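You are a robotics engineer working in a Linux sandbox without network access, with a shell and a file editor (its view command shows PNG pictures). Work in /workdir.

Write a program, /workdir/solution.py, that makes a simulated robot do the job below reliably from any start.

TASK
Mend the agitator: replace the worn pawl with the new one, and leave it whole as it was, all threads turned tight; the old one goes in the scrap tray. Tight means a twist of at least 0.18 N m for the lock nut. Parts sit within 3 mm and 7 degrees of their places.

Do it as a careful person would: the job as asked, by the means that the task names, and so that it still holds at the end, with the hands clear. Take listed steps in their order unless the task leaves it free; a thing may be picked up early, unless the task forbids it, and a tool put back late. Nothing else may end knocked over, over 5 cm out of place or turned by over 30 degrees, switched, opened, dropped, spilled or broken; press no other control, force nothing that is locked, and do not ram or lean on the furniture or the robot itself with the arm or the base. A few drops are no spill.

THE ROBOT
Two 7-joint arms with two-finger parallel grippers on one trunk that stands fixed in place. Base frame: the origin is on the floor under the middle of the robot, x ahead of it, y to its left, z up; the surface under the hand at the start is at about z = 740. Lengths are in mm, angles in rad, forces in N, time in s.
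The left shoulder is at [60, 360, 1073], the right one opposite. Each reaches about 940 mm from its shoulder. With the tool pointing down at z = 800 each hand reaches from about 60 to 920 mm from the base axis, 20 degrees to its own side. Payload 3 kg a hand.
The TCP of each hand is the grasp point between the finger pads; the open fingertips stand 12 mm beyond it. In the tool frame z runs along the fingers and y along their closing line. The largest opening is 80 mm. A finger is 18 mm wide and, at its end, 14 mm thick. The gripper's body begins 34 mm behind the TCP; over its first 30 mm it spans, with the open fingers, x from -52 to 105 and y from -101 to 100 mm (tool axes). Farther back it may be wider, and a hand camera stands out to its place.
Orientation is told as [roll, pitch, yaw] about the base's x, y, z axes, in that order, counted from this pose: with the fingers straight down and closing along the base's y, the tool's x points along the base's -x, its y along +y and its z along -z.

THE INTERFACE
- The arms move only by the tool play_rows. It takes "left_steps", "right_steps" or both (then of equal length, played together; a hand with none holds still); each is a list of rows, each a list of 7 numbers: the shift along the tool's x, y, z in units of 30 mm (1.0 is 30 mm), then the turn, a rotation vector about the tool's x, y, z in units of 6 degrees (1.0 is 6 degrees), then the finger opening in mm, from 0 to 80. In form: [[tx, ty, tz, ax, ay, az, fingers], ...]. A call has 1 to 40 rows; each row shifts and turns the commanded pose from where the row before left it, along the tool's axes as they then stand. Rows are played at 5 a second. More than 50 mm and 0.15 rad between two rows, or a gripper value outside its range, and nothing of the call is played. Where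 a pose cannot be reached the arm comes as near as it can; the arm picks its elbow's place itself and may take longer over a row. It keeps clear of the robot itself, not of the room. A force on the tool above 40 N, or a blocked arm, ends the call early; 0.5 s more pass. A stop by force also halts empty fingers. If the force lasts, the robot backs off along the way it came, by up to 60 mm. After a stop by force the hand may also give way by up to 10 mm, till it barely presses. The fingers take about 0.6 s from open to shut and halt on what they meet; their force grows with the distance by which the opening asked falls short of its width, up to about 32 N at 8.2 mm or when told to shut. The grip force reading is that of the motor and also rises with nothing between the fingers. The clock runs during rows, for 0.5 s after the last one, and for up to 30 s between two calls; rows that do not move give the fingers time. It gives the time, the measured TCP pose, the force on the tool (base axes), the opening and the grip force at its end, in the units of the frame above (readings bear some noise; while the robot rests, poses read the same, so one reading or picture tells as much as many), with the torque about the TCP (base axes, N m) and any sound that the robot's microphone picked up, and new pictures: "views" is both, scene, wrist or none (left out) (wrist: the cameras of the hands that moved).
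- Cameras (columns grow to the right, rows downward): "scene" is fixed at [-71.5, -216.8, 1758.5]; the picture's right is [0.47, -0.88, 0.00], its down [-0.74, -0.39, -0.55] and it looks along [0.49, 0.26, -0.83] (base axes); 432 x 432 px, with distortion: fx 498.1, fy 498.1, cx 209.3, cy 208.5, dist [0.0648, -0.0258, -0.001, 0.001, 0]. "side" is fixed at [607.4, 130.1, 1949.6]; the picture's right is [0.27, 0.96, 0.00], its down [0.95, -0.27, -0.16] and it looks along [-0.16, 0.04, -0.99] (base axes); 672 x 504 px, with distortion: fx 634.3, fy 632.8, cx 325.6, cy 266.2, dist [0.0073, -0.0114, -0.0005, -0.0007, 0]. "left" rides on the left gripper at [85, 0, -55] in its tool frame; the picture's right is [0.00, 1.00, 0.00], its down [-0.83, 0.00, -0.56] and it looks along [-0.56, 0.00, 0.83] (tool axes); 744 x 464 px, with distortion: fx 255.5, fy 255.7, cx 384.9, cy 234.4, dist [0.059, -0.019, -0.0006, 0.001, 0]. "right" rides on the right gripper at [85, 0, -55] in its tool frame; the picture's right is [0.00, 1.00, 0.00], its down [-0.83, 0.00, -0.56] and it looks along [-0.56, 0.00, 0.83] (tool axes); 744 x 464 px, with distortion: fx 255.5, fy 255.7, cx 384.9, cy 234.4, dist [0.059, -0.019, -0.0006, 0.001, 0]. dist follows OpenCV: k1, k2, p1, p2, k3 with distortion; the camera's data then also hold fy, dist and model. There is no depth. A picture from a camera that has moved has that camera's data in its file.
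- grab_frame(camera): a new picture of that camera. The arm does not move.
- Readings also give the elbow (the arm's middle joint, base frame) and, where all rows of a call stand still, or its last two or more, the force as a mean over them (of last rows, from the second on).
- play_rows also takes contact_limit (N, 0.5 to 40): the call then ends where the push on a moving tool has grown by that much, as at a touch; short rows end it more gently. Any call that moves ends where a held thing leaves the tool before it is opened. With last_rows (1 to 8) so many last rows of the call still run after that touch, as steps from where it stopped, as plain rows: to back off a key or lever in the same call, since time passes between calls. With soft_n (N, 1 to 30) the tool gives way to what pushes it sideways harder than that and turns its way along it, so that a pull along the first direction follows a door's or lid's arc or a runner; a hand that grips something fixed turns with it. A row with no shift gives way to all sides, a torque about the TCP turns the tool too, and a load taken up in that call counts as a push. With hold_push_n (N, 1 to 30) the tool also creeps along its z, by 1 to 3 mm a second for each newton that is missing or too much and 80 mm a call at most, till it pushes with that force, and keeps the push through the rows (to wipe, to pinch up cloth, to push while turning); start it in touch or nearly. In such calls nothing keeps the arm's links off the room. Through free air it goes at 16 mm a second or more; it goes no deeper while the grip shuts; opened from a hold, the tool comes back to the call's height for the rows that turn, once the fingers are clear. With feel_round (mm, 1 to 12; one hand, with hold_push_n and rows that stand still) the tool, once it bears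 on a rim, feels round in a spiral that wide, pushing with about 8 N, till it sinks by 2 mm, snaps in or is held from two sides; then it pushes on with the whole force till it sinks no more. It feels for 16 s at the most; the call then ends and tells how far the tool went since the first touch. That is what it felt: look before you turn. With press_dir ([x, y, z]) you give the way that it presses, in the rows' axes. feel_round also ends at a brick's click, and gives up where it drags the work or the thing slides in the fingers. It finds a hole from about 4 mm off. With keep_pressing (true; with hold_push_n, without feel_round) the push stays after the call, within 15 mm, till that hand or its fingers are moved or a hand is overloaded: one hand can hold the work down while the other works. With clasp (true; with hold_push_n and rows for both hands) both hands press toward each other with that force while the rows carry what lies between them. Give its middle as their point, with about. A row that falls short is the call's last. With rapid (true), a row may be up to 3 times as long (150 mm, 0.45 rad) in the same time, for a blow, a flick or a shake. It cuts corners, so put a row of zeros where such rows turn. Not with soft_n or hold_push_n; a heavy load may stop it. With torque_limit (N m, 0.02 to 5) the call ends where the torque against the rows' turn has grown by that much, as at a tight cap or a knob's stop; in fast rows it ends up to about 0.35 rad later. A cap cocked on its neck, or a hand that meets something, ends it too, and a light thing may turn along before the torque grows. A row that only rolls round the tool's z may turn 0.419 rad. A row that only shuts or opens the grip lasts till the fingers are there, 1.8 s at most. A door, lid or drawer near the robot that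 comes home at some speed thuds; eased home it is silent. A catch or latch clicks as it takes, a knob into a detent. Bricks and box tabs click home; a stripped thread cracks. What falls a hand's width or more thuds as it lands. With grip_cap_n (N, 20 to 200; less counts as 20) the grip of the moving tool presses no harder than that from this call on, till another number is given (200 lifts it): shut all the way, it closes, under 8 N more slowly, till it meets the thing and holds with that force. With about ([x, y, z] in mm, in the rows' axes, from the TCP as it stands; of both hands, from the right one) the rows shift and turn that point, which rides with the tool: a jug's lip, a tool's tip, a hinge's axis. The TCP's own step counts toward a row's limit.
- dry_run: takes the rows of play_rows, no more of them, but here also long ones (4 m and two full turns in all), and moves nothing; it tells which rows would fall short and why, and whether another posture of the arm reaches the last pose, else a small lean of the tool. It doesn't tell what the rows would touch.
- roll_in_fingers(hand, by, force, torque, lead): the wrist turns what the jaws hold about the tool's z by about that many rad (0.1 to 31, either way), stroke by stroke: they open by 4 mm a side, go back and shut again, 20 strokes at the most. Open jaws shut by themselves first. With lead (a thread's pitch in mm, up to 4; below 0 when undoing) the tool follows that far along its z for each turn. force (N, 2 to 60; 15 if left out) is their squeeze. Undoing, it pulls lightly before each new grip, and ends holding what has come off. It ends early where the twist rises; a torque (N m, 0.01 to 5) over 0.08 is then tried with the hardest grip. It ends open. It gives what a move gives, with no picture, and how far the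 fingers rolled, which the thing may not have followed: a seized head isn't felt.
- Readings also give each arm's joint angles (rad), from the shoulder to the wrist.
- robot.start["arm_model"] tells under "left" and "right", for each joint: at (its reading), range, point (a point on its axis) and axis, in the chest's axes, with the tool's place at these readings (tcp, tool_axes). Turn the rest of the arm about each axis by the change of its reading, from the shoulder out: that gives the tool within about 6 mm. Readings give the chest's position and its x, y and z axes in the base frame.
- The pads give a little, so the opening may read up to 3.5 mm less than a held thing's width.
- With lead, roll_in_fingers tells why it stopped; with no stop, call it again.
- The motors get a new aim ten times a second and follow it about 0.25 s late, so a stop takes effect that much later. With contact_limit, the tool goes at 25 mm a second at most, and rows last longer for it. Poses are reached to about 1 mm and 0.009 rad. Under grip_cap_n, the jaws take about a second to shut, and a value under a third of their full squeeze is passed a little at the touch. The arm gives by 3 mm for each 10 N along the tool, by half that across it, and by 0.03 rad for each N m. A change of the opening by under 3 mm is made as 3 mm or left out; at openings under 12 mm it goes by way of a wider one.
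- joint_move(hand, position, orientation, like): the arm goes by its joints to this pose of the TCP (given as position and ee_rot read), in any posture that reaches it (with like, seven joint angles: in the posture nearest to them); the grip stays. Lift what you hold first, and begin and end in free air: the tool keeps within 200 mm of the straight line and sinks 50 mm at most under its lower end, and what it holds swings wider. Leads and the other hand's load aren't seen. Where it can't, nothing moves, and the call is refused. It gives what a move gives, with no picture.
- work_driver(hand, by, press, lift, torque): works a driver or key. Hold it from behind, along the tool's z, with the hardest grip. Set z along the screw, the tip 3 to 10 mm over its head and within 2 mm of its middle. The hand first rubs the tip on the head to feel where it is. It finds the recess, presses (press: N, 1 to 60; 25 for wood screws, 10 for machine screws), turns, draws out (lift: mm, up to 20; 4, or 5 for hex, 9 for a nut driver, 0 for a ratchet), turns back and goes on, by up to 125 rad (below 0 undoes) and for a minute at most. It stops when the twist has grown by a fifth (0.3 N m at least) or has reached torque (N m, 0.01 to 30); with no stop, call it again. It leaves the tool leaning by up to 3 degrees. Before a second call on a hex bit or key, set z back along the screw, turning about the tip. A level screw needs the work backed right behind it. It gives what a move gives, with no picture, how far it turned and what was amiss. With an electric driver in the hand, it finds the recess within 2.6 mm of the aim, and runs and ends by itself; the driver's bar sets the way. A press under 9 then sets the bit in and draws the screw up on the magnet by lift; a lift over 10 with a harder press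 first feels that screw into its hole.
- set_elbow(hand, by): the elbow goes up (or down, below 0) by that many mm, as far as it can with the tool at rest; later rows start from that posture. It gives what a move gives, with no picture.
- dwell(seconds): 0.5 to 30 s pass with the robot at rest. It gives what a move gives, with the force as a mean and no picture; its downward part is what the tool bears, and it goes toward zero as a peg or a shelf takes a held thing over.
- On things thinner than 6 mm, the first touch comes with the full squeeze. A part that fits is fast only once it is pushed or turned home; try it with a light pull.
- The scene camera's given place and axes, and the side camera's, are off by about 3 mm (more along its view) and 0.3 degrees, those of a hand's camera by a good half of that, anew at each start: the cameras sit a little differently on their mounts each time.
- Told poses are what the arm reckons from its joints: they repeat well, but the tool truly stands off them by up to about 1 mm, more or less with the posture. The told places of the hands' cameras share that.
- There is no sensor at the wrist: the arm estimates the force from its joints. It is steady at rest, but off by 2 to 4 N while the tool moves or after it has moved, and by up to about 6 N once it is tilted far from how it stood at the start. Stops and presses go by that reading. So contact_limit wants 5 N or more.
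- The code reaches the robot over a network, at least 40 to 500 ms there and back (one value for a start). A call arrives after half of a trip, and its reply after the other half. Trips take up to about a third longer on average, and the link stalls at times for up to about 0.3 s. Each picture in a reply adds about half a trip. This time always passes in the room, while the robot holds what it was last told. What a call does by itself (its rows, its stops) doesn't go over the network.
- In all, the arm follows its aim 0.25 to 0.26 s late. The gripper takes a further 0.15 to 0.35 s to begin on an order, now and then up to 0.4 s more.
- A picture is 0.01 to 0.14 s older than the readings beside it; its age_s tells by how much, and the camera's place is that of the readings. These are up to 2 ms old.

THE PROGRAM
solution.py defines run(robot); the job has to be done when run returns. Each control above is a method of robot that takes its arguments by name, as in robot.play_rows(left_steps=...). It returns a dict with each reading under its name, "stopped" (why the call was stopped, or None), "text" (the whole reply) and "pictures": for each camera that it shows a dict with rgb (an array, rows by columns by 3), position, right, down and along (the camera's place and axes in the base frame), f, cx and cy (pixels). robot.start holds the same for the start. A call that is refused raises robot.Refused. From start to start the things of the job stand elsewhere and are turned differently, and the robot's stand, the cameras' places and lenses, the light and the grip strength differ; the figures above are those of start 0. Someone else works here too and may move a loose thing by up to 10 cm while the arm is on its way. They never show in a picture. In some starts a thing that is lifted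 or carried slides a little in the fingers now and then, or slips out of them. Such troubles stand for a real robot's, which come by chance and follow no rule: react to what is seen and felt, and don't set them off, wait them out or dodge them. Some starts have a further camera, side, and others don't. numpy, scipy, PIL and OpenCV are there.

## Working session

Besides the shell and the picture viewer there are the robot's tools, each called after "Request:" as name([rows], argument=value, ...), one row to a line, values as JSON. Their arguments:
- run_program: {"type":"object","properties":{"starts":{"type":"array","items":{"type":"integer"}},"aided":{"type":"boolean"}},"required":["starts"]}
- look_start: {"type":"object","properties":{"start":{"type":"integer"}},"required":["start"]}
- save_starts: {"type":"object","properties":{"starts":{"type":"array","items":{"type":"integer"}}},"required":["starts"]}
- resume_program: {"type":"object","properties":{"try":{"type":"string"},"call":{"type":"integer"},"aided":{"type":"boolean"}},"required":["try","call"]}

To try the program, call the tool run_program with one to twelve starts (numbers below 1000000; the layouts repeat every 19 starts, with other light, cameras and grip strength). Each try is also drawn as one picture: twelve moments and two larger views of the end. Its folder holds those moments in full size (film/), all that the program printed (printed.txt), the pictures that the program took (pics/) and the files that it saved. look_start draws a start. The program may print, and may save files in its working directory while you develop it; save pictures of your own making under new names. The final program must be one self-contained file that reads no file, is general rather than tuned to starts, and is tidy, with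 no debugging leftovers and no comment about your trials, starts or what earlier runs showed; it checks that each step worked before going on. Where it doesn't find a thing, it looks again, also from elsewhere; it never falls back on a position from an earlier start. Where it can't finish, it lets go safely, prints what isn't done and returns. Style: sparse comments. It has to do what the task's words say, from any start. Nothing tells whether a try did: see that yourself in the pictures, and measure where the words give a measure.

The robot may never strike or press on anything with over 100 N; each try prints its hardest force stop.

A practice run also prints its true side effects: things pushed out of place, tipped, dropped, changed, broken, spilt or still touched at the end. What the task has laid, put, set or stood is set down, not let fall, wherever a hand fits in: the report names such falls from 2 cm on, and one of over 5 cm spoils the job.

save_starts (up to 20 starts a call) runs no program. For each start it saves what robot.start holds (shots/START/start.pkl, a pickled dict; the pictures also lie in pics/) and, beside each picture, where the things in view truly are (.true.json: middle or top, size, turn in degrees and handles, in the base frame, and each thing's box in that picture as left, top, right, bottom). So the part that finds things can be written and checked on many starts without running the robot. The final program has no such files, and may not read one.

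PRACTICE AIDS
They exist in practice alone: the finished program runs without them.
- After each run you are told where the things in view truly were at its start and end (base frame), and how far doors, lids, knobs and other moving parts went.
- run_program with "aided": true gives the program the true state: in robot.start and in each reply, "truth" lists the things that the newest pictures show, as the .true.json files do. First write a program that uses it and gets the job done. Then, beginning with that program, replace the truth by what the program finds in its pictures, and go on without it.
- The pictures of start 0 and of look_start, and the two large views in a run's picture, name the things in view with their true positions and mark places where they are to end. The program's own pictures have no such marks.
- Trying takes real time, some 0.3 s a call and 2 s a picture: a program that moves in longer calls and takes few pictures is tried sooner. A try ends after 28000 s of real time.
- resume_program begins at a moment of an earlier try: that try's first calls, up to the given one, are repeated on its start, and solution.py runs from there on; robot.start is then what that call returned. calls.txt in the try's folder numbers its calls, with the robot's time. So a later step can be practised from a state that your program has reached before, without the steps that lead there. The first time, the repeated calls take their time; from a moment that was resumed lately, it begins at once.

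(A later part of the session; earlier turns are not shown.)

```bash
cd /workdir && cat src/c_part.py src/f_hands.py
```

```text
class Part:
    """A loose thing: its shape about its middle, where it is and how it lies.

    level is the height of its middle when fitted, perch how much higher it sits when merely laid on.
    neck and waist are height and width of where it is held when upright and when toppled.
    place is "seat", "table", "hand", "tray" or "lost"; doubt is how far off the centre may be.
    tumbled says that it may lie any way up, examined that this has been checked from close by.
    """

    def __init__(self, name, paint, points, level=0.0, perch=0.0, neck=(0, None), waist=(0, None), tilts=(90, 180)):
        self.name, self.paint, self.points = name, paint, points
        self.level, self.perch, self.neck, self.waist = TABLE + level, perch, neck, waist
        self.round_body = len(points) > 30
        self.rests = [np.eye(3)] + [turn("y", tilt) @ turn("z", spin) for tilt in tilts
                                    for spin in ((0,) if self.round_body or tilt == 180 else (0, 90, 180, 270))]
        self.place, self.centre, self.yaw, self.rest, self.doubt = "seat", None, 0.0, self.rests[0], np.inf
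        self.tumbled = self.examined = False
        self.seat, self.misses, self.second_looks = None, [], 1

    def __eq__(self, other):
        return self.name == other.name

    @property
    def axes(self):
        return turn("z", self.yaw) @ self.rest

    @property
    def tilt(self):
        return float(np.degrees(np.arccos(self.rest[2, 2])))

    @property
    def upright(self):
        return self.tilt < 1

    @property
    def lying(self):
        return 1 < self.tilt < 179

    @property
    def has_yaw(self):
        return self.lying or not self.round_body

    @property
    def half_height(self):
        return float(-(self.points @ self.rest[2]).min())

    @property
    def top(self):
        return at(self.centre, self.body()[:, 2].max())

    @property
    def radius(self):
        return float(np.linalg.norm((self.points @ self.rest.T)[:, :2], axis=1).max())

    def body(self, shift=(0.0, 0.0, 0.0), twist=0.0, tilt=(0.0, 0.0)):
        return self.centre + shift + self.points @ (turn("xyz", (*tilt, twist)) @ self.axes).T

    def posed(self, centre, yaw, rest):
        other = copy.copy(self)
        other.place, other.centre, other.yaw, other.rest = "table", centre, yaw, rest
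        return other

    def lay(self, spot, axes, level=TABLE):
        """Take the pose into which the part sinks when it is let go with these axes."""
        if self.round_body:
            axes = axes @ turn("z", bearing(-axes[2]))
        self.rest = max(self.rests, key=lambda rest: rest[2] @ axes[2])
        self.yaw = bearing(axes @ self.rest[0])
        self.place, self.centre = "table", at(spot, level + self.half_height)

    def lose(self, tumbled=True):
        self.place, self.tumbled, self.examined = "lost", self.tumbled or tumbled, False

    def ruled_out(self, point):
        return sum(apart(point, miss) < 25 for miss in self.misses) > 1

    def sightings(self, view, level=TABLE):
        """Copies of the part in the poses that would explain a patch of the picture, the best first."""
        found = []
        for outline in view.blobs(self.paint):
            if level == TABLE and view.table_around(outline) < 0.35:
                continue
            for rest in self.rests if self.tumbled else self.rests[:1]:
                points = self.points @ rest.T
                height = level - points[:, 2].min()
                middle = view.on_level(centroid(outline), height)
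                if middle is None or not 0.3 < cv2.contourArea(view.silhouette(middle + points)) / cv2.contourArea(outline) < 3:
                    continue
                trials = []
                for yaw in [self.yaw] if self.round_body and abs(rest[2, 2]) > 0.99 else range(0, 360, 10):
                    turned = points @ turn("z", yaw).T
                    seen = view.on_level(centroid(view.silhouette(middle + turned)), height)
                    if seen is not None:
                        trial = self.posed(2 * middle - seen, yaw, rest)
                        trials.append((overlap(outline, view.silhouette(trial.centre + turned)) + self.likeness(trial), trial))
                found += sorted(trials, key=lambda trial: -trial[0])[:1]
        return [trial for match, trial in sorted(found, key=lambda trial: -trial[0]) if match > 0.72]

    def fit_patches(self, views):
        """Fit the part to its patches in the views that show all of it; gives their overlap."""
        pairs = [(view, max(view.blobs(self.paint), key=lambda outline: overlap(outline, view.silhouette(self.body()))))
                 for view in views if view.shows(view.project(self.body()), 6).all() and view.blobs(self.paint)]
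        if not pairs:
            return 0.0
        fit = optimize.minimize(
            lambda change: -np.mean([overlap(outline, view.silhouette(self.body(at(change, 0), change[2]))) for view, outline in pairs]),
            np.zeros(3), method="Nelder-Mead", options={"initial_simplex": np.r_[[[0, 0, 0]], np.diag([6, 6, 15])], "xatol": 0.3})
        if -fit.fun < 0.87:
            return 0.0
        self.centre, self.yaw, self.doubt = self.centre + at(fit.x, 0), self.yaw + fit.x[2], 3.0
        return -fit.fun

    def likeness(self, other):
        """A small bonus that settles for the known way up where outlines can't tell."""
        return 0.015 * (self.axes[:, 2] @ other.axes[:, 2] - 1)

    def track(self, view, others, farthest, least_shown):
        """Take the part's place from a picture, where that knows better."""
        taken = [other for other in others if other.paint == self.paint]
        found = []
        for seen in self.sightings(view):
            distance = norm(seen.centre - view.origin)
            seen.doubt = 0.015 * distance ** 2 / (view.origin[2] - seen.centre[2]) + 0.15 * seen.radius
            shown = view.shows(view.project(seen.body()), 6).mean()
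            if (distance < farthest and shown >= least_shown and not self.ruled_out(seen.centre)
                    and all(apart(seen.centre, other.centre) > other.radius for other in taken)):
                found.append(seen)
        if self.place != "lost":
            same = [seen for seen in found if apart(seen.centre, self.centre) < seen.doubt + self.doubt]
            if same:
                found = same if same[0].doubt < self.doubt else []
            elif view.table_share(view.project(self.centre + 0.6 * self.points @ self.axes.T)) > 0.3:
                found = [seen for seen in found if apart(seen.centre, self.centre) < 160]
            else:
                found = []
        if found:
            self.adopt(found[0])
            self.examined = False

    def adopt(self, other):
        self.place, self.centre, self.yaw, self.rest, self.doubt = "table", other.centre, other.yaw, other.rest, other.doubt


class Room:
    """The free table top and what stands in the hands' way."""

    CELL = 10.0
    WORK_AREA = 660.0
    CORNER = np.array([0.0, -900.0])
    AGITATOR = ((110, 30), (90, 55), (70, 80), (52, 100), (40, 128), (20, SHAFT_TOP - TABLE))

    def __init__(self, parts):
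        self.parts = parts
        self.axis = None
        index = np.stack(np.meshgrid(np.arange(130), np.arange(200), indexing="ij"), axis=-1)
        self.cells = np.dstack([self.CORNER + self.CELL * index, np.full(index.shape[:2], TABLE)])
        self.bare = np.zeros(index.shape[:2], bool)
        self.explained = np.zeros_like(self.bare)
        self.from_edge = self.from_tall = np.full(self.bare.shape, 1e3)

    def distances(self, point):
        return np.linalg.norm(self.cells[..., :2] - point[:2], axis=-1)

    def to_edge(self, point):
        return self.from_edge.flat[self.distances(point).argmin()]

    def standing(self, skip=()):
        return [part for part in self.parts if part.place in ("seat", "table") and part.centre is not None and part not in skip]

    def agitator_body(self):
        return self.axis + rings((80, 30), (58, 150), (20, SHAFT_TOP - TABLE))

    def in_front(self, part, eye):
        """The bodies that may cover a part on the table."""
        others = [(other.centre, other.centre + 1.05 * (other.body() - other.centre))
                  for other in self.standing([part]) if other.place == "table"] + [(self.axis, self.agitator_body())]
        return [body for centre, body in others if apart(centre, eye) < apart(part.centre, eye)]

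    def on_plate(self, part):
        return np.abs(part.body() - self.axis)[:, :2].max(axis=1).min() < PLATE + 4

    def mark(self, view):
        """Note the bare table that a picture shows; what is never seen bare counts as tall."""
        pixels = view.project(self.cells)
        shown = view.shows(pixels)
        column, row = pixels[shown].round().astype(int).T
        self.bare[shown] |= view.open_table()[row, column]
        for centre, radius in [(self.axis, 150)] + [(part.centre, part.radius) for part in self.standing()]:
            self.explained |= self.distances(centre) < radius + 25
        clear = ndimage.binary_opening(self.bare | self.explained, iterations=2)
        patches = ndimage.label(ndimage.binary_closing(clear, iterations=2))[0]
        clear = patches == patches.flat[self.distances(self.axis).argmin()]
        # The wall has the table's colour, so the near edge is read where the wall is far.
        far_from_wall = np.abs(self.cells[0, :, 1] - self.axis[1] + 150) < 300
        near_edge = int(np.median(clear[:, far_from_wall].argmax(axis=0)))
        clear[:near_edge] = False
        self.from_edge = self.CELL * ndimage.distance_transform_edt(clear)
        clear[:near_edge + 4] = True
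        self.from_tall = self.CELL * (ndimage.distance_transform_edt(clear) - ndimage.distance_transform_edt(~clear))

    def obstacles(self, points, skip=(), agitator=True):
        """For each thing on the table, the points' level distances from it and its height."""
        index = (points[..., :2] - self.CORNER) / self.CELL
        yield ndimage.map_coordinates(self.from_tall, np.moveaxis(index, -1, 0), order=1, mode="nearest"), TALLEST
        columns = [(part.centre, part.radius, part.top[2]) for part in self.standing(skip) if agitator or part.place != "seat"]
        if agitator and self.axis is not None:
            columns += [(self.axis, radius, TABLE + height) for radius, height in self.AGITATOR]
        for centre, radius, top in columns:
            yield np.linalg.norm(points[..., :2] - centre[:2], axis=-1) - radius, top

    def clearance(self, points, skip=(), agitator=True):
        """The least gap between the points and the things on the table or the wall's side of the work area."""
        gaps = [np.maximum(distance, points[:, 2] - top) for distance, top in self.obstacles(points, skip, agitator)]
        return float(np.min(gaps + [self.axis[1] + self.WORK_AREA - points[:, 1]]))

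    def safe_height(self, points, margin=15.0):
        heights = [np.where(distance < margin, top, TABLE + margin) for distance, top in self.obstacles(points)]
        return np.max(heights, axis=0) + margin

    def free_spots(self, part, near):
        """Spots with room for the part, the roomy ones close to a point first."""
        edge = self.from_edge - part.radius
        plate = np.abs(self.cells - self.axis)[..., :2].max(axis=-1) - PLATE - 10
        gap = np.min([plate] + [self.distances(other.centre) - other.radius for other in self.standing([part])], axis=0) - part.radius
        cost = 0.5 * self.distances(near) - np.minimum(gap, 70) - np.minimum(edge, 100)
        cost[(edge < 35) | (gap < 30) | (self.distances(self.axis) > self.WORK_AREA - 140)] = np.inf
        cost, cells = cost[::3, ::3].ravel(), self.cells[::3, ::3].reshape(-1, 3)
        return [cells[i] for i in np.argsort(cost) if np.isfinite(cost[i])]


@dataclass(eq=False)
class Grip:
    """A way to take a part: by a point on its axis, height over its middle, that lies depth beyond the TCP.

    spare is the opening beyond its width, tip_to the lean in which a toppled part is to be set down.
    """

    arm: Arm
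    part: Part
    yaw: float
    lean: float
    height: float
    depth: float
    cost: float = 0.0
    spare: float = 24.0
    overhead: bool = False
    tip_to: float = None

    @property
    def axes(self):
        return hand_pose(self.yaw, self.lean)

    @property
    def position(self):
        point = self.part.centre + self.height * self.part.axes[:, 2] - self.depth * self.axes[:, 2]
        return at(point, max(point[2], TABLE + 2.5 - (hand_points(80) @ self.axes[2]).min()))

    @property
    def width(self):
        _, width = self.part.neck if self.part.upright else self.part.waist
        return width or float(np.ptp(self.part.body() @ self.axes[:, 1]))

    @property
    def opening(self):
        return min(80.0, self.width + self.spare)

    def clears_palm(self):
        return ((self.part.body() - self.position) @ self.axes[:, 2]).min() > -33

    def lookouts(self):
        """Where the hand looks from: high up, with the camera over the part, and just over it."""
        position = self.position
        hover = position + 135 * UP + (25 + (0.4 if self.lean > 0 else 1.3) * self.lean) * heading(self.yaw)
        near = at(position, max(self.part.top[2] + 32, position[2] + 28))
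        if not self.overhead:
            return [hover, near]
        over = self.part.top - self.axes @ [68.0, 0.0, 50.0]
        over[2] = max(over[2], near[2])
        return [over, near] if self.part.place == "seat" else [hover, over, near]


class Hands:
    """Moving, searching, gripping and setting down, with both arms."""

    def __init__(self, robot, parts):
        self.robot = robot
        self.arms = self.left, self.right = Arm(robot, "left"), Arm(robot, "right")
        self.room = Room(parts)

    def other(self, arm):
        return self.right if arm is self.left else self.left

    def rate(self, arm, positions, axes, points, skip=(), agitator=True):
        """Room round the hand and ease of the arm, each the least over the positions."""
        room = min(self.room.clearance(position + points @ axes.T, skip, agitator) for position in positions)
        ease = np.inf
        for position in positions:
            if room < 2 or ease < 0 or arm.is_barred(position, axes):
                return room, -1.0
            posture, here = arm.chain.solve(position, axes)
            ease = min(ease, here)
            if posture is not None:
                room = min(room, self.forearm_room(arm, posture))
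        return room, ease

    def forearm_room(self, arm, posture):
        return self.room.clearance(arm.chain.forearm(posture)) - FOREARM

    def rate_grip(self, grip):
        return self.rate(grip.arm, [grip.position] + grip.lookouts(), grip.axes, hand_points(grip.opening),
                         [grip.part], grip.part.place != "seat")

    def best_grip(self, grips, least_room=3.0, least_ease=0.08):
        best, best_score = None, -np.inf
        for grip in sorted(grips, key=lambda grip: grip.cost):
            if 2 - grip.cost <= best_score:
                break
            room, ease = self.rate_grip(grip)
            score = min(room / 25, 1) + min(ease / 0.4, 1) - grip.cost
            if room >= least_room and ease >= least_ease and score > best_score and grip.clears_palm():
                best, best_score = grip, score
        return best

    def route(self, arm, goal, axes):
        """Poses along a clear way, from over the hand to the goal. A load is carried low."""
        start = at(arm.aim, 0), arm.aim_axes
        poses = [start] + arm.path(start, (at(goal, 0), axes), 25, 8)
        points = np.array([arm.points(*pose) for pose in poses])
        least = ndimage.maximum_filter1d((self.room.safe_height(points) - points[..., 2]).max(axis=1), 3)
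        straight = np.linspace(arm.aim[2], goal[2], len(poses))
        if arm.load:
            straight[0 if arm.aim[2] > HIGH - 5 else 1:-1] = TABLE
        index = np.arange(len(poses))
        heights = (np.maximum(least, straight) - 22 * np.abs(index[:, None] - index)).max(axis=1)
        return [(at(position, z), pose) for (position, pose), z in zip(poses, heights)] + [(goal, axes)]

    def follow(self, arm, route):
        first, *across, last, goal = route
        for (position, axes), via in ((first, ()), (last, across), (goal, ())):
            if norm(position - arm.aim) > 1.5 or angle_between(axes, arm.aim_axes) > 1:
                arm.go(position, axes, via=via)

    def rise(self, arm):
        if arm.aim[2] < HIGH - 5:
            try:
                self.follow(arm, self.route(arm, arm.high_point(arm.aim, arm.aim_axes), arm.aim_axes))
            except Unreachable:
                if arm.position[2] < SHAFT_TOP:
                    raise

    def go_home(self, arm):
        if norm(arm.position - arm.home) > 20:
            self.rise(arm)
            if not arm.swing(arm.home, hand_pose()):
                arm.move(arm.home, hand_pose())

    def travel(self, arm, goal, axes, onward=()):
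        """Go to a pose, in a posture from which the onward positions can be reached too."""
        self.go_home(self.other(arm))
        high, home = (arm.high_point(goal, axes), axes), (arm.home, hand_pose())
        ways = [[], [(*high, [goal, *onward][-1])], [home, high]]
        if arm.load and apart(arm.aim, self.room.axis) > apart(goal, self.room.axis):
            ways.insert(1, [(arm.high_point(arm.aim, axes), axes, goal)])
        if abs(lean_of(axes) - lean_of(arm.axes)) > 25 and not arm.load:
            ways.pop(0)
        for swings in ways:
            for pose in swings:
                self.rise(arm)
                arm.swing(*pose)
            route = self.route(arm, goal, axes)
            if self.is_safe(arm, route + [(position, axes) for position in onward], bool(swings)):
                return self.follow(arm, route)
        arm.give_up(goal, axes)

    def is_safe(self, arm, corners, any_posture):
        """Whether the arm can pass through these poses with its forearm clear, and end in a good posture."""
        postures, good = arm.postures(corners), arm.chain.solve(*corners[-1])[0]
        if not any_posture and good is not None and np.abs(postures[-1] - good).max() > 1.3:
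            return False
        now, *later = (self.forearm_room(arm, posture) for posture in postures)
        return min(later) > min(now - 2, 0) and arm.can_follow(corners)

    def scan(self, view, arm=None):
        """Follow the things on the table in a picture."""
        view = view.without([self.room.agitator_body()])
        if arm and arm.load:
            view.hide(arm.position + (arm.load_offset + 1.3 * (arm.load_points() - arm.load_offset)) @ arm.axes.T)
        for part in self.room.parts:
            if part.place in ("table", "lost"):
                part.track(view, self.room.standing([part]), 800, 1.0)
        self.room.mark(view)

    def look(self, arm):
        view = arm.look()
        self.scan(view, arm)
        return view

    def look_over(self, point, yaw):
        """A picture of the table round a point; None if no hand gets there."""
        position, axes = at(point, TABLE + 270), hand_pose(yaw)
        if self.room.clearance(position + hand_points(80) @ axes.T) < 20:
            position = at(point, HIGH)
        arm = max(self.arms, key=lambda arm: arm.chain.solve(position, axes)[1])
        if self.rate(arm, [position], axes, hand_points(80))[1] < 0.1:
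            return None
        with suppress(Unreachable):
            arm.opening = 80.0
            self.travel(arm, position, axes)
            return self.look(arm)

    def search(self, part):
        """Look for a lost part from one place after another; True once it is seen."""
        axis = self.room.axis
        last = axis + [0, -200, 0] if part.centre is None else part.centre
        stands = sorted(((axis + [x, y, 0], yaw) for x, y, yaw in SEARCH_STANDS), key=lambda stand: apart(stand[0], last))
        views = []
        for point, yaw in [(last, yaw) for yaw in (0, -90, 90)] + stands:
            views.append(self.look_over(point, yaw))
            if part.place != "lost":
                return True
        for arm in self.arms:
            self.go_home(arm)
        scene = View(self.robot.grab_frame(camera="scene")["pictures"]["scene"])
        for least_shown in (1.0, 0.5):
            for view in filter(None, views + [scene]):
                part.track(view.without([self.room.agitator_body()]), self.room.standing([part]), 1600, least_shown)
                if part.place != "lost":
                    return True
        return False

    def approach(self, grip):
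        """Come down over a part, looking; gives the views, or None if the part is elsewhere."""
        arm, planned, views = grip.arm, grip.part.centre, []
        arm.opening = grip.opening
        first, *onward = grip.lookouts()
        self.travel(arm, first, grip.axes, onward + [grip.position])
        for number in range(len(onward) + 1):
            if number:
                arm.go(grip.lookouts()[number], grip.axes)
            views.append(self.look(arm))
            if apart(grip.part.centre, planned) > 20 or self.rate_grip(grip)[0] < 1:
                return None
        return views if grip.part.tumbled and grip.part.radius > 45 else views[-2:]

    def close_on(self, grip):
        """Go down from the last lookout and take the part; False if the fingers don't find it."""
        arm, part = grip.arm, grip.part
        slack = 7 if part.tumbled else 3
        arm.settle(grip.position + 8 * UP, grip.axes)
        if not arm.move(grip.position, grip.axes, step=3, contact_limit=6):
            arm.move(grip.position, grip.axes, step=3, contact_limit=6)
        if arm.position[2] < grip.position[2] + slack:
            arm.fingers(0)
            if abs(arm.width + 0.8 - grip.width) < slack:
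                self.hold(arm, part)
                return True
            arm.fingers(grip.opening)
        arm.go(grip.lookouts()[-1], grip.axes, step=15)
        return False

    def hold(self, arm, part):
        arm.load, arm.load_width, part.place, part.misses = part, arm.width, "hand", []
        arm.load_offset = arm.axes.T @ (part.centre - arm.position) * [1, 0, 1]
        arm.load_axes = arm.aim_axes.T @ part.axes

    def standing_pose(self, arm, spot, axes, level=TABLE):
        """Where the TCP is when the load stands on a spot."""
        return at(spot - axes @ arm.load_offset, level - arm.points(np.zeros(3), axes)[:, 2].min())

    def can_stand(self, arm, spot, axes, level=TABLE, skip=(), least_room=15.0, least_ease=0.25):
        position = self.standing_pose(arm, spot, axes, level)
        points = np.r_[hand_points(min(80, arm.load_width + 24)), arm.load_points()]
        room, ease = self.rate(arm, [position, position + 135 * UP], axes, points, skip)
        return room >= least_room and ease >= least_ease

    def places(self, arm, poses, near, suits):
        """Spots and hand poses for standing the load: easy ones that suit it first."""
        spots, part = self.room.free_spots(arm.load, near), copy.copy(arm.load)
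        for least_ease, choice, reach, choosy in ((0.5, 3, 25, True), (0.35, 5, 60, True), (0.2, 12, 150, True),
                                                  (0.2, 5, 60, False), (0.1, 12, 150, False)):
            for spot in spots[:reach]:
                for axes in poses[:choice]:
                    part.lay(spot, axes @ arm.load_axes)
                    if self.can_stand(arm, spot, axes, least_ease=least_ease) and (not choosy or suits(part)):
                        yield spot, axes

    def put_on_table(self, arm, yaw, lean, near, suits=lambda part: True):
        """Stand the load on a free spot, with the hand's yaw as near to the given one as may be."""
        poses = [hand_pose(yaw + slack, lean) for slack in sorted(range(-150, 181, 30), key=abs)]
        for _ in range(6):
            spot, axes = next(self.places(arm, poses, near, suits), (None, None))
            if spot is None:
                break
            with suppress(Unreachable):
                target = self.standing_pose(arm, spot, axes)
                self.travel(arm, target + 40 * UP, axes, [target])
                self.look(arm)
                if self.can_stand(arm, spot, axes, least_room=8, least_ease=0):
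                    return self.set_down(arm, spot, axes)
        raise Failed(f"there is no free place for the {arm.load.name}")

    def set_down(self, arm, spot, axes, level=TABLE):
        part = arm.load
        arm.lower(self.standing_pose(arm, spot, axes, level), axes, step=4)
        part.lay(arm.position + arm.axes @ arm.load_offset, arm.axes @ arm.load_axes, level)
        part.doubt, part.examined = (20.0, False) if part.tumbled else (2.0, part.examined)
        arm.fingers(min(80, arm.load_width + (24 if level == TABLE else 10)))
        arm.move(at(arm.aim, max(part.top[2] + 32, arm.aim[2] + 28)), step=15)
```

```bash
cd /workdir && cat src/b_view.py src/e_arm.py
```

```text
class View:
    """A picture with its camera. Colours are taken relative to the table top."""

    def __init__(self, picture, origin=None, table_colour=None):
        self.origin = np.array(picture["position"] if origin is None else origin, float)
        self.axes = np.array([picture["right"], picture["down"], picture["along"]], float)
        self.focal = np.array([picture["f"], picture.get("fy", picture["f"])], float)
        self.middle = np.array([picture["cx"], picture["cy"]], float)
        self.distortion = np.array(picture.get("dist", np.zeros(5)), float)
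        rgb = cv2.GaussianBlur(picture["rgb"].astype(np.float32), (0, 0), 0.8) + 2
        self.hidden = np.zeros(rgb.shape[:2], np.uint8)
        self.table_colour = self.usual_colour(rgb) if table_colour is None else table_colour
        rgb /= self.table_colour
        total = rgb.sum(axis=2)
        red, blue = (rgb[..., 0] - rgb[..., 1]) / total, (rgb[..., 2] - rgb[..., 1]) / total
        tint = cv2.GaussianBlur(red, (0, 0), 1.0), cv2.GaussianBlur(blue, (0, 0), 1.0)
        self.table = (np.abs(tint[0]) < 0.03) & (np.abs(tint[1]) < 0.03) & (tint[0] + tint[1] < 0.035)
        level = np.median(total[self.table] if self.table.any() else total)
        shade, warmth = np.log(level / total), 3 * (rgb[..., 0] - rgb[..., 2]) / level
        grey = np.minimum((tint[0] + tint[1]) / 0.08, 2.0 - np.abs(tint[0] - tint[1]) / 0.05).clip(0, 1)
        self.paints = {
            "blue": np.minimum((blue - red) / 0.27, blue / 0.15).clip(0, 1.2),
            "orange": np.minimum(warmth / 0.7, (0.06 - blue - 0.3 * red) / 0.04).clip(0, 1.2),
            "red": (np.minimum(red, red + blue) / 0.35).clip(0, 1.2),
            "brown": np.minimum((red - blue) / 0.13, np.minimum((0.27 - red) / 0.07, (0.4 - warmth) / 0.1)).clip(0, 1),
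            "black": grey * (0.6 + 3 * shade).clip(0, 1),
            "white": grey * (1.4 - 3 * shade).clip(0, 1),
            "dark": shade,
            "light": -shade,
        }

    def usual_colour(self, rgb):
        grid = np.stack(np.meshgrid(np.arange(300.0, 850, 10), np.arange(-400.0, 600, 10), TABLE), -1)
        pixels = self.project(grid.reshape(-1, 3))
        column, row = pixels[self.shows(pixels)].round().astype(int).T
        colours = rgb[row, column]
        return np.median(colours / colours.sum(axis=1, keepdims=True), axis=0)

    def project(self, points):
        local = (np.asarray(points, float) - self.origin) @ self.axes.T
        depth = np.maximum(local[..., 2], 1.0)
        x, y = local[..., 0] / depth, local[..., 1] / depth
        k1, k2, p1, p2, k3 = self.distortion
        r = np.minimum(x * x + y * y, 3.5)
        gain = 1 + r * (k1 + r * (k2 + r * k3))
        cross = 2 * np.clip(x * y, -2, 2)
        bent = [x * gain + p1 * cross + p2 * (r + 2 * np.minimum(x * x, r)),
                y * gain + p2 * cross + p1 * (r + 2 * np.minimum(y * y, r))]
        return np.stack(bent, axis=-1) * self.focal + self.middle

    def on_level(self, pixel, z):
        """Where the ray through a pixel meets a level plane; None if it never does."""
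        flat = ((np.asarray(pixel, float) - self.middle) / self.focal).reshape(1, 1, 2)
        ray = np.r_[cv2.undistortPoints(flat, np.eye(3), self.distortion).ravel(), 1.0] @ self.axes
        if ray[2] > -0.05 or self.origin[2] <= z:
            return None
        return self.origin + ray * (z - self.origin[2]) / ray[2]

    def shows(self, pixels, border=2):
        height, width = self.hidden.shape
        column, row = np.moveaxis(pixels, -1, 0)
        inside = (column >= border) & (column < width - 1 - border) & (row >= border) & (row < height - 1 - border)
        return inside & (self.hidden[np.where(inside, row, 0).astype(int), np.where(inside, column, 0).astype(int)] == 0)

    def silhouette(self, points):
        return cv2.convexHull(self.project(points).clip(-3000, 3000).astype(np.float32))

    def hide(self, points):
        cv2.fillConvexPoly(self.hidden, self.silhouette(points).round().astype(np.int32), 1)

    def without(self, bodies):
        view = copy.copy(self)
        view.hidden = self.hidden.copy()
        for points in bodies:
            view.hide(points)
        return view

    def sample(self, paint, pixels):
        return ndimage.map_coordinates(self.paints[paint], [pixels[..., 1], pixels[..., 0]], order=1, mode="nearest")

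    def blobs(self, paint):
        """Convex outlines of the solid patches of a paint."""
        mask = ((self.paints[paint] > 0.45) & (self.hidden == 0)).astype(np.uint8)
        if paint in ("black", "white", "brown"):
            mask = cv2.morphologyEx(mask, cv2.MORPH_OPEN, np.ones((3, 3), np.uint8))
        hulls = []
        for contour in cv2.findContours(mask, cv2.RETR_LIST, cv2.CHAIN_APPROX_SIMPLE)[0]:
            area = -cv2.contourArea(contour, oriented=True)
            corners = (contour + [[-0.5, -0.5], [0.5, -0.5], [0.5, 0.5], [-0.5, 0.5]]).astype(np.float32)
            hull = cv2.convexHull(corners.reshape(-1, 1, 2))
            if area > max(12, 0.5 * cv2.contourArea(hull)):
                hulls.append(hull)
        return hulls

    def open_table(self):
        """The large patches of table colour, without the likes of it on other things."""
        solid = cv2.morphologyEx(self.table.astype(np.uint8), cv2.MORPH_OPEN, np.ones((5, 5), np.uint8))
        _, patches, stats, _ = cv2.connectedComponentsWithStats(solid, connectivity=4)
        return (solid > 0) & (stats[patches, cv2.CC_STAT_AREA] > 0.05 * solid.size)

    def table_share(self, pixels):
        column, row = pixels[self.shows(pixels)].astype(int).T
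        return self.table[row, column].sum() / len(pixels)

    def table_around(self, outline):
        blend, normals = outline_samples(outline.reshape(-1, 2), True)
        return self.table_share(blend @ outline.reshape(-1, 2) + 6 * normals)


def centroid(outline):
    moments = cv2.moments(outline)
    return np.array([moments["m10"], moments["m01"]]) / max(moments["m00"], 1e-9)


def overlap(a, b):
    common = cv2.intersectConvexConvex(a, b)[0]
    return common / max(cv2.contourArea(a) + cv2.contourArea(b) - common, 1e-9)


def outline_samples(pixels, convex):
    """Weights that blend the pixels into samples along their outline, and outward normals."""
    ring = np.arange(len(pixels))
    if convex:
        ring = cv2.convexHull(pixels.astype(np.float32), returnPoints=False).ravel()
    if cv2.contourArea(pixels[ring].astype(np.float32), oriented=True) < 0:
        ring = ring[::-1]
    edges = pixels[np.roll(ring, -1)] - pixels[ring]
    lengths = np.linalg.norm(edges, axis=1) + 1e-9
    ends = np.cumsum(lengths)
    count = int(np.clip(ends[-1] / 1.5, 24, 160))
    along = (np.arange(count) + 0.5) * ends[-1] / count
    edge = np.searchsorted(ends, along)
    share = (ends[edge] - along) / lengths[edge]
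    blend = np.zeros((count, len(pixels)))
    blend[np.arange(count), ring[edge]] = share
    blend[np.arange(count), np.roll(ring, -1)[edge]] += 1 - share
    return blend, edges[edge, ::-1] * [1, -1] / lengths[edge, None]


def fit_outline(views, model, doubt, reach=8.0, convex=True):
    """Fit a model's outline to the edges in the views.

    model maps small changes of pose to pairs of paint and points; doubt is the expected size of
    each change. Gives the changes and the share of the visible outline that lies on an edge, in
    the view where that is least.
    """
    doubt = np.array(doubt, float)
    change = np.zeros(len(doubt))
    for span in (reach, 0.6 * reach, 2.5, 2.0):
        steps = np.arange(-span - 2, span + 2.1, 0.5)
        bodies = model(change)
        nudged = [model(change + step) for step in 0.01 * np.eye(len(doubt))]
        gaps, slopes, owners, visible = [], [], [], np.zeros(len(views))
        for number, view in enumerate(views):
            for i, (paint, points) in enumerate(bodies):
                blend, normals = outline_samples(view.project(points).clip(-3000, 3000), convex)
                pixels = view.project(blend @ points)
                profile = view.sample(paint, pixels[:, None] + steps[:, None] * normals[:, None])
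                drop = profile[:, :-6] - profile[:, 6:]
                peak = 1 + (drop * (1 - 0.3 * (steps[3:-3] / span) ** 2))[:, 1:-1].argmax(axis=1)
                before, top, after = (drop[np.arange(len(peak)), peak + k] for k in (-1, 0, 1))
                gap = steps[3 + peak] + (0.25 * (after - before) / np.maximum(2 * top - before - after, 1e-6)).clip(-0.5, 0.5)
                slope = np.stack([((view.project(blend @ other[i][1]) - pixels) * normals).sum(axis=1) / 0.01
                                  for other in nudged], axis=1)
                shown = view.shows(pixels + 3 * normals) & view.shows(pixels - 3 * normals)
                used = shown & (top > 0.15)
                visible[number] += shown.sum()
                gaps.append(gap[used])
                slopes.append(slope[used])
                owners += [number] * used.sum()
        gaps, slopes = np.concatenate(gaps), np.concatenate(slopes)
        step, rest = np.zeros(len(doubt)), gaps
        for scale in np.geomspace(span, 0.35 * span, 6):
            weighted = slopes.T * 0.2 / (1 + (rest / scale) ** 2) ** 2
            step = np.linalg.solve(weighted @ slopes + np.diag(doubt ** -2), weighted @ gaps - change / doubt ** 2)
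            rest = gaps - slopes @ step
        change = change + step
    hits = np.bincount(np.array(owners, int), np.abs(rest) < 1.5, len(views))
    return change, float(min(hits[visible > 11] / visible[visible > 11], default=0.0))


def best_shift(views, bodies, radius):
    """The level shift that lays the bodies' outlines best on edges, by trying them all."""
    steps = np.linspace(-radius, radius, 19)
    shifts = box(steps, steps, (0,))
    score = -1e-3 * np.linalg.norm(shifts, axis=1) / radius
    for view in views:
        for paint, points in bodies:
            blend, normals = outline_samples(view.project(points).clip(-3000, 3000), True)
            pixels = view.project(shifts[:, None] + blend @ points)
            drop = view.sample(paint, pixels - 3 * normals) - view.sample(paint, pixels + 3 * normals)
            score += (drop.clip(-0.5, 0.5) * view.shows(pixels)).mean(axis=1)
    return shifts[score.argmax()]


class Arm:
    """Moves one hand in the base frame and keeps track of its commanded pose and its load."""

    def __init__(self, robot, side):
        self.robot, self.side, self.sign = robot, side, 1 if side == "left" else -1
        self.chain = Kinematics(robot.start, side)
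        self.home = np.array([380.0, 520.0 * self.sign, 1150.0])
        self.opening, self.sounds, self.barred = 80.0, "", []
        self.load = self.load_offset = self.load_axes = self.load_width = None
        self.mount, self.table_colour, self.calibrated = CAMERA.copy(), None, False
        self.read(robot.start)
        self.resync()
        self.first_view = self.view()

    def read(self, reply):
        self.reply = reply
        self.position = np.array(reply[f"{self.side}_position"], float)
        self.axes = Rotation.from_euler("xyz", reply[f"{self.side}_ee_rot"]).as_matrix() @ TOOL_DOWN
        self.width = reply[f"{self.side}_gripper_width"]
        self.sounds += "".join(line for line in reply["text"].splitlines() if line.startswith("heard"))
        if self.load and (self.width < 0.5 * self.load_width or "left the tool" in (reply["stopped"] or "")):
            part, self.load = self.load, None
            part.centre = self.position + self.axes @ self.load_offset
            self.resync()
            raise Dropped(self, part)
        return reply

    def resync(self):
        self.aim, self.aim_axes = self.position.copy(), self.axes.copy()

    def view(self):
        """The picture of the last reply; the open fingers in it tell how the camera is mounted."""
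        view = View(self.reply["pictures"][self.side], self.position + self.axes @ self.mount, self.table_colour)
        self.table_colour = view.table_colour
        if not self.calibrated and self.width > 79.5:
            shift, match = fit_outline([view], lambda change: [
                ("dark", self.position + (PAD * [1, side, 1] - change) @ self.axes.T) for side in (1, -1)],
                (2, 2, 2), reach=12, convex=False)
            if match > 0.7:
                self.mount, self.calibrated = CAMERA + shift, True
                view.origin = self.position + self.axes @ self.mount
        half = self.width / 2
        for side in (1, -1):
            pad = np.r_[box((-10, 10), (half - 1, half + 15), (13,)), box((-10, 10), (half - 1, half + 19), (-6,))]
            link = np.r_[box((-11, 11), (half + 6, half + 19), (-5,)), box((-11, 11), (half + 4, half + 45), (-45,))]
            for points in (pad, link):
                view.hide(self.position + points * [1, side, 1] @ self.axes.T)
        return view

    def look(self):
        self.play([self.still()], views="wrist")
        return self.view()

    def load_points(self):
        return self.load_offset + self.load.points @ self.load_axes.T

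    def points(self, position, axes):
        """Points on the hand and its load at a pose."""
        points = hand_points(self.load_width if self.load else max(self.opening, self.width))
        if self.load:
            inner = [self.load_offset + self.load.points[::2] * [share, share, 1] @ self.load_axes.T for share in (1, 0.5, 0)]
            points = np.concatenate([points, *inner])
        return position + points @ axes.T

    def high_point(self, position, axes):
        """A point high over a position, drawn in toward the shoulder if that is out of reach."""
        for share in np.arange(0, 0.4, 0.04):
            point = at(position + share * (self.chain.shoulder - position), max(HIGH, position[2]))
            if self.chain.solve(point, axes)[1] > 0.12:
                return point
        return at(position, max(HIGH, position[2]))

    def wrist_yaw(self, position, axes):
        """The hand's yaw, counted so that the wrist never has to turn past its end."""
        middle = bearing(position - self.chain.shoulder) - 45 * self.sign
        return middle + wrap(yaw_of(axes) - middle)

    def path(self, start, end, step, spin):
        """Evenly spaced poses along a straight line, without the first."""
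        (here, here_axes), (there, there_axes) = start, end
        yaw = self.wrist_yaw(there, there_axes) - self.wrist_yaw(here, here_axes)
        if angle_between(here_axes, there_axes) < 10:
            yaw = wrap(yaw)
        tilt = Rotation.from_matrix(here_axes.T @ turn("z", -yaw) @ there_axes).as_rotvec()
        count = int(np.ceil(max(1.0, norm(there - here) / step, (abs(yaw) + np.degrees(norm(tilt))) / spin)))
        return [(here + share * (there - here), turn("z", share * yaw) @ here_axes @ Rotation.from_rotvec(share * tilt).as_matrix())
                for share in np.arange(1, count + 1) / count]

    def rows(self, poses):
        rows = []
        for (here, here_axes), (there, there_axes) in zip([(self.aim, self.aim_axes)] + poses, poses):
            twist = Rotation.from_matrix(here_axes.T @ there_axes).as_rotvec(degrees=True)
            rows.append([float(value) for value in (*here_axes.T @ (there - here) / 30, *twist / 6, self.opening)])
        return rows

    def still(self):
        return [0.0] * 6 + [self.opening]

    def play(self, rows, **options):
        return self.read(self.robot.play_rows(**{f"{self.side}_steps": rows}, **options))

    def through(self, corners, step, spin):
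        starts = [(self.aim, self.aim_axes)] + corners
        return [pose for start, end in zip(starts, corners) for pose in self.path(start, end, step, spin)]

    def postures(self, corners):
        """The joint angles that the arm is likely to pass through."""
        postures = [np.array(self.reply[f"{self.side}_joint angles"], float)]
        for pose in self.through(corners, 60, 20):
            posture = self.chain.descend(postures[-1], *pose)
            postures.append(postures[-1] if posture is None else posture)
        return postures

    def can_follow(self, corners):
        poses = self.through(corners, 150, 30)
        poses = [poses[round(i)] for i in np.linspace(0, len(poses) - 1, min(len(poses), 40))]
        return "fall short" not in self.robot.dry_run(**{f"{self.side}_steps": self.rows(poses)})["text"]

    def move(self, position, axes=None, step=35.0, via=(), **options):
        """Go in a straight line, or by way of other poses; True if the move ran to its end."""
        axes = self.aim_axes if axes is None else axes
        rows = self.rows(self.through([*via, (position, axes)], step, 8.2))
        for first in range(0, len(rows), 40):
            if self.play(rows[first:first + 40], **options)["stopped"]:
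                self.resync()
                return False
        if norm(self.position - position) > 3 or angle_between(self.axes, axes) > 2:
            self.resync()
            return False
        # The aim is not reported, so its estimate is drawn toward the readings.
        drift = Rotation.from_matrix(axes.T @ self.axes).as_rotvec()
        self.aim = position + 0.5 * (self.position - position)
        self.aim_axes = axes @ Rotation.from_rotvec(0.5 * drift).as_matrix()
        return True

    def go(self, position, axes=None, step=35.0, via=()):
        """A move through free air, which has to arrive."""
        axes = self.aim_axes if axes is None else axes
        if self.move(position, axes, step, via):
            return
        stopped = self.reply["stopped"]
        self.fingers(self.opening)
        if stopped or norm(self.position - position) > 40 or not self.move(position, axes, step):
            self.give_up(position, axes)

    def give_up(self, position, axes):
        self.barred.append((position, axes))
        raise Unreachable(f"the {self.side} hand could not get to {np.round(position)}")

    def is_barred(self, position, axes):
        return any(apart(position, point) < 45 and angle_between(axes, pose) < 11 for point, pose in self.barred)

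    def settle(self, position, axes):
        """Arrive precisely; the arm ignores steps under a millimetre, so it retries from above."""
        self.go(position, axes, step=12)
        for _ in range(3):
            if apart(self.position, position) <= 0.5 and angle_between(self.axes, axes) < 0.6:
                return
            self.go(position + 3 * UP, axes)
            self.go(position, axes)

    def lower(self, target, axes, step=3.0):
        """Go down to a touch a little past the target; gives the height left over it."""
        for _ in range(3):
            before = self.position[2]
            arrived = self.move(target - 4 * UP, axes, step=step, contact_limit=6)
            if arrived or self.position[2] < target[2] + 1.5 or before - self.position[2] < 1.0:
                break
        return float(self.position[2] - target[2])

    def swing(self, position, axes, target=None):
        """Go by the joints, into a good posture for the pose or a later target; False if there is no such way."""
        posture = self.chain.leading_to(position if target is None else target, position, axes)
        if posture is None:
            return False
        angles = Rotation.from_matrix(axes @ TOOL_DOWN).as_euler("xyz")
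        try:
            self.read(self.robot.joint_move(hand=self.side, position=position.tolist(), orientation=angles.tolist(),
                                            like=posture.tolist()))
        except self.robot.Refused:
            return False
        self.resync()
        return True

    def fingers(self, opening):
        self.opening = float(opening)
        if opening > 0:
            self.load = None
        self.play([self.still()] * 2)

    def press_down(self, newtons, rows=5, **options):
        self.play([self.still()] * rows, hold_push_n=newtons, press_dir=(self.aim_axes.T @ -UP).tolist(), **options)
        self.resync()
        return self.reply["stopped"] or ""

    def roll(self, **options):
        """Turn the nut stroke by stroke; gives why that stopped."""
        self.load = None
        self.read(self.robot.roll_in_fingers(hand=self.side, **options))
        self.resync()
        self.opening = float(np.clip(self.width, 0, 80))
        return self.reply["stopped"] or ""
```

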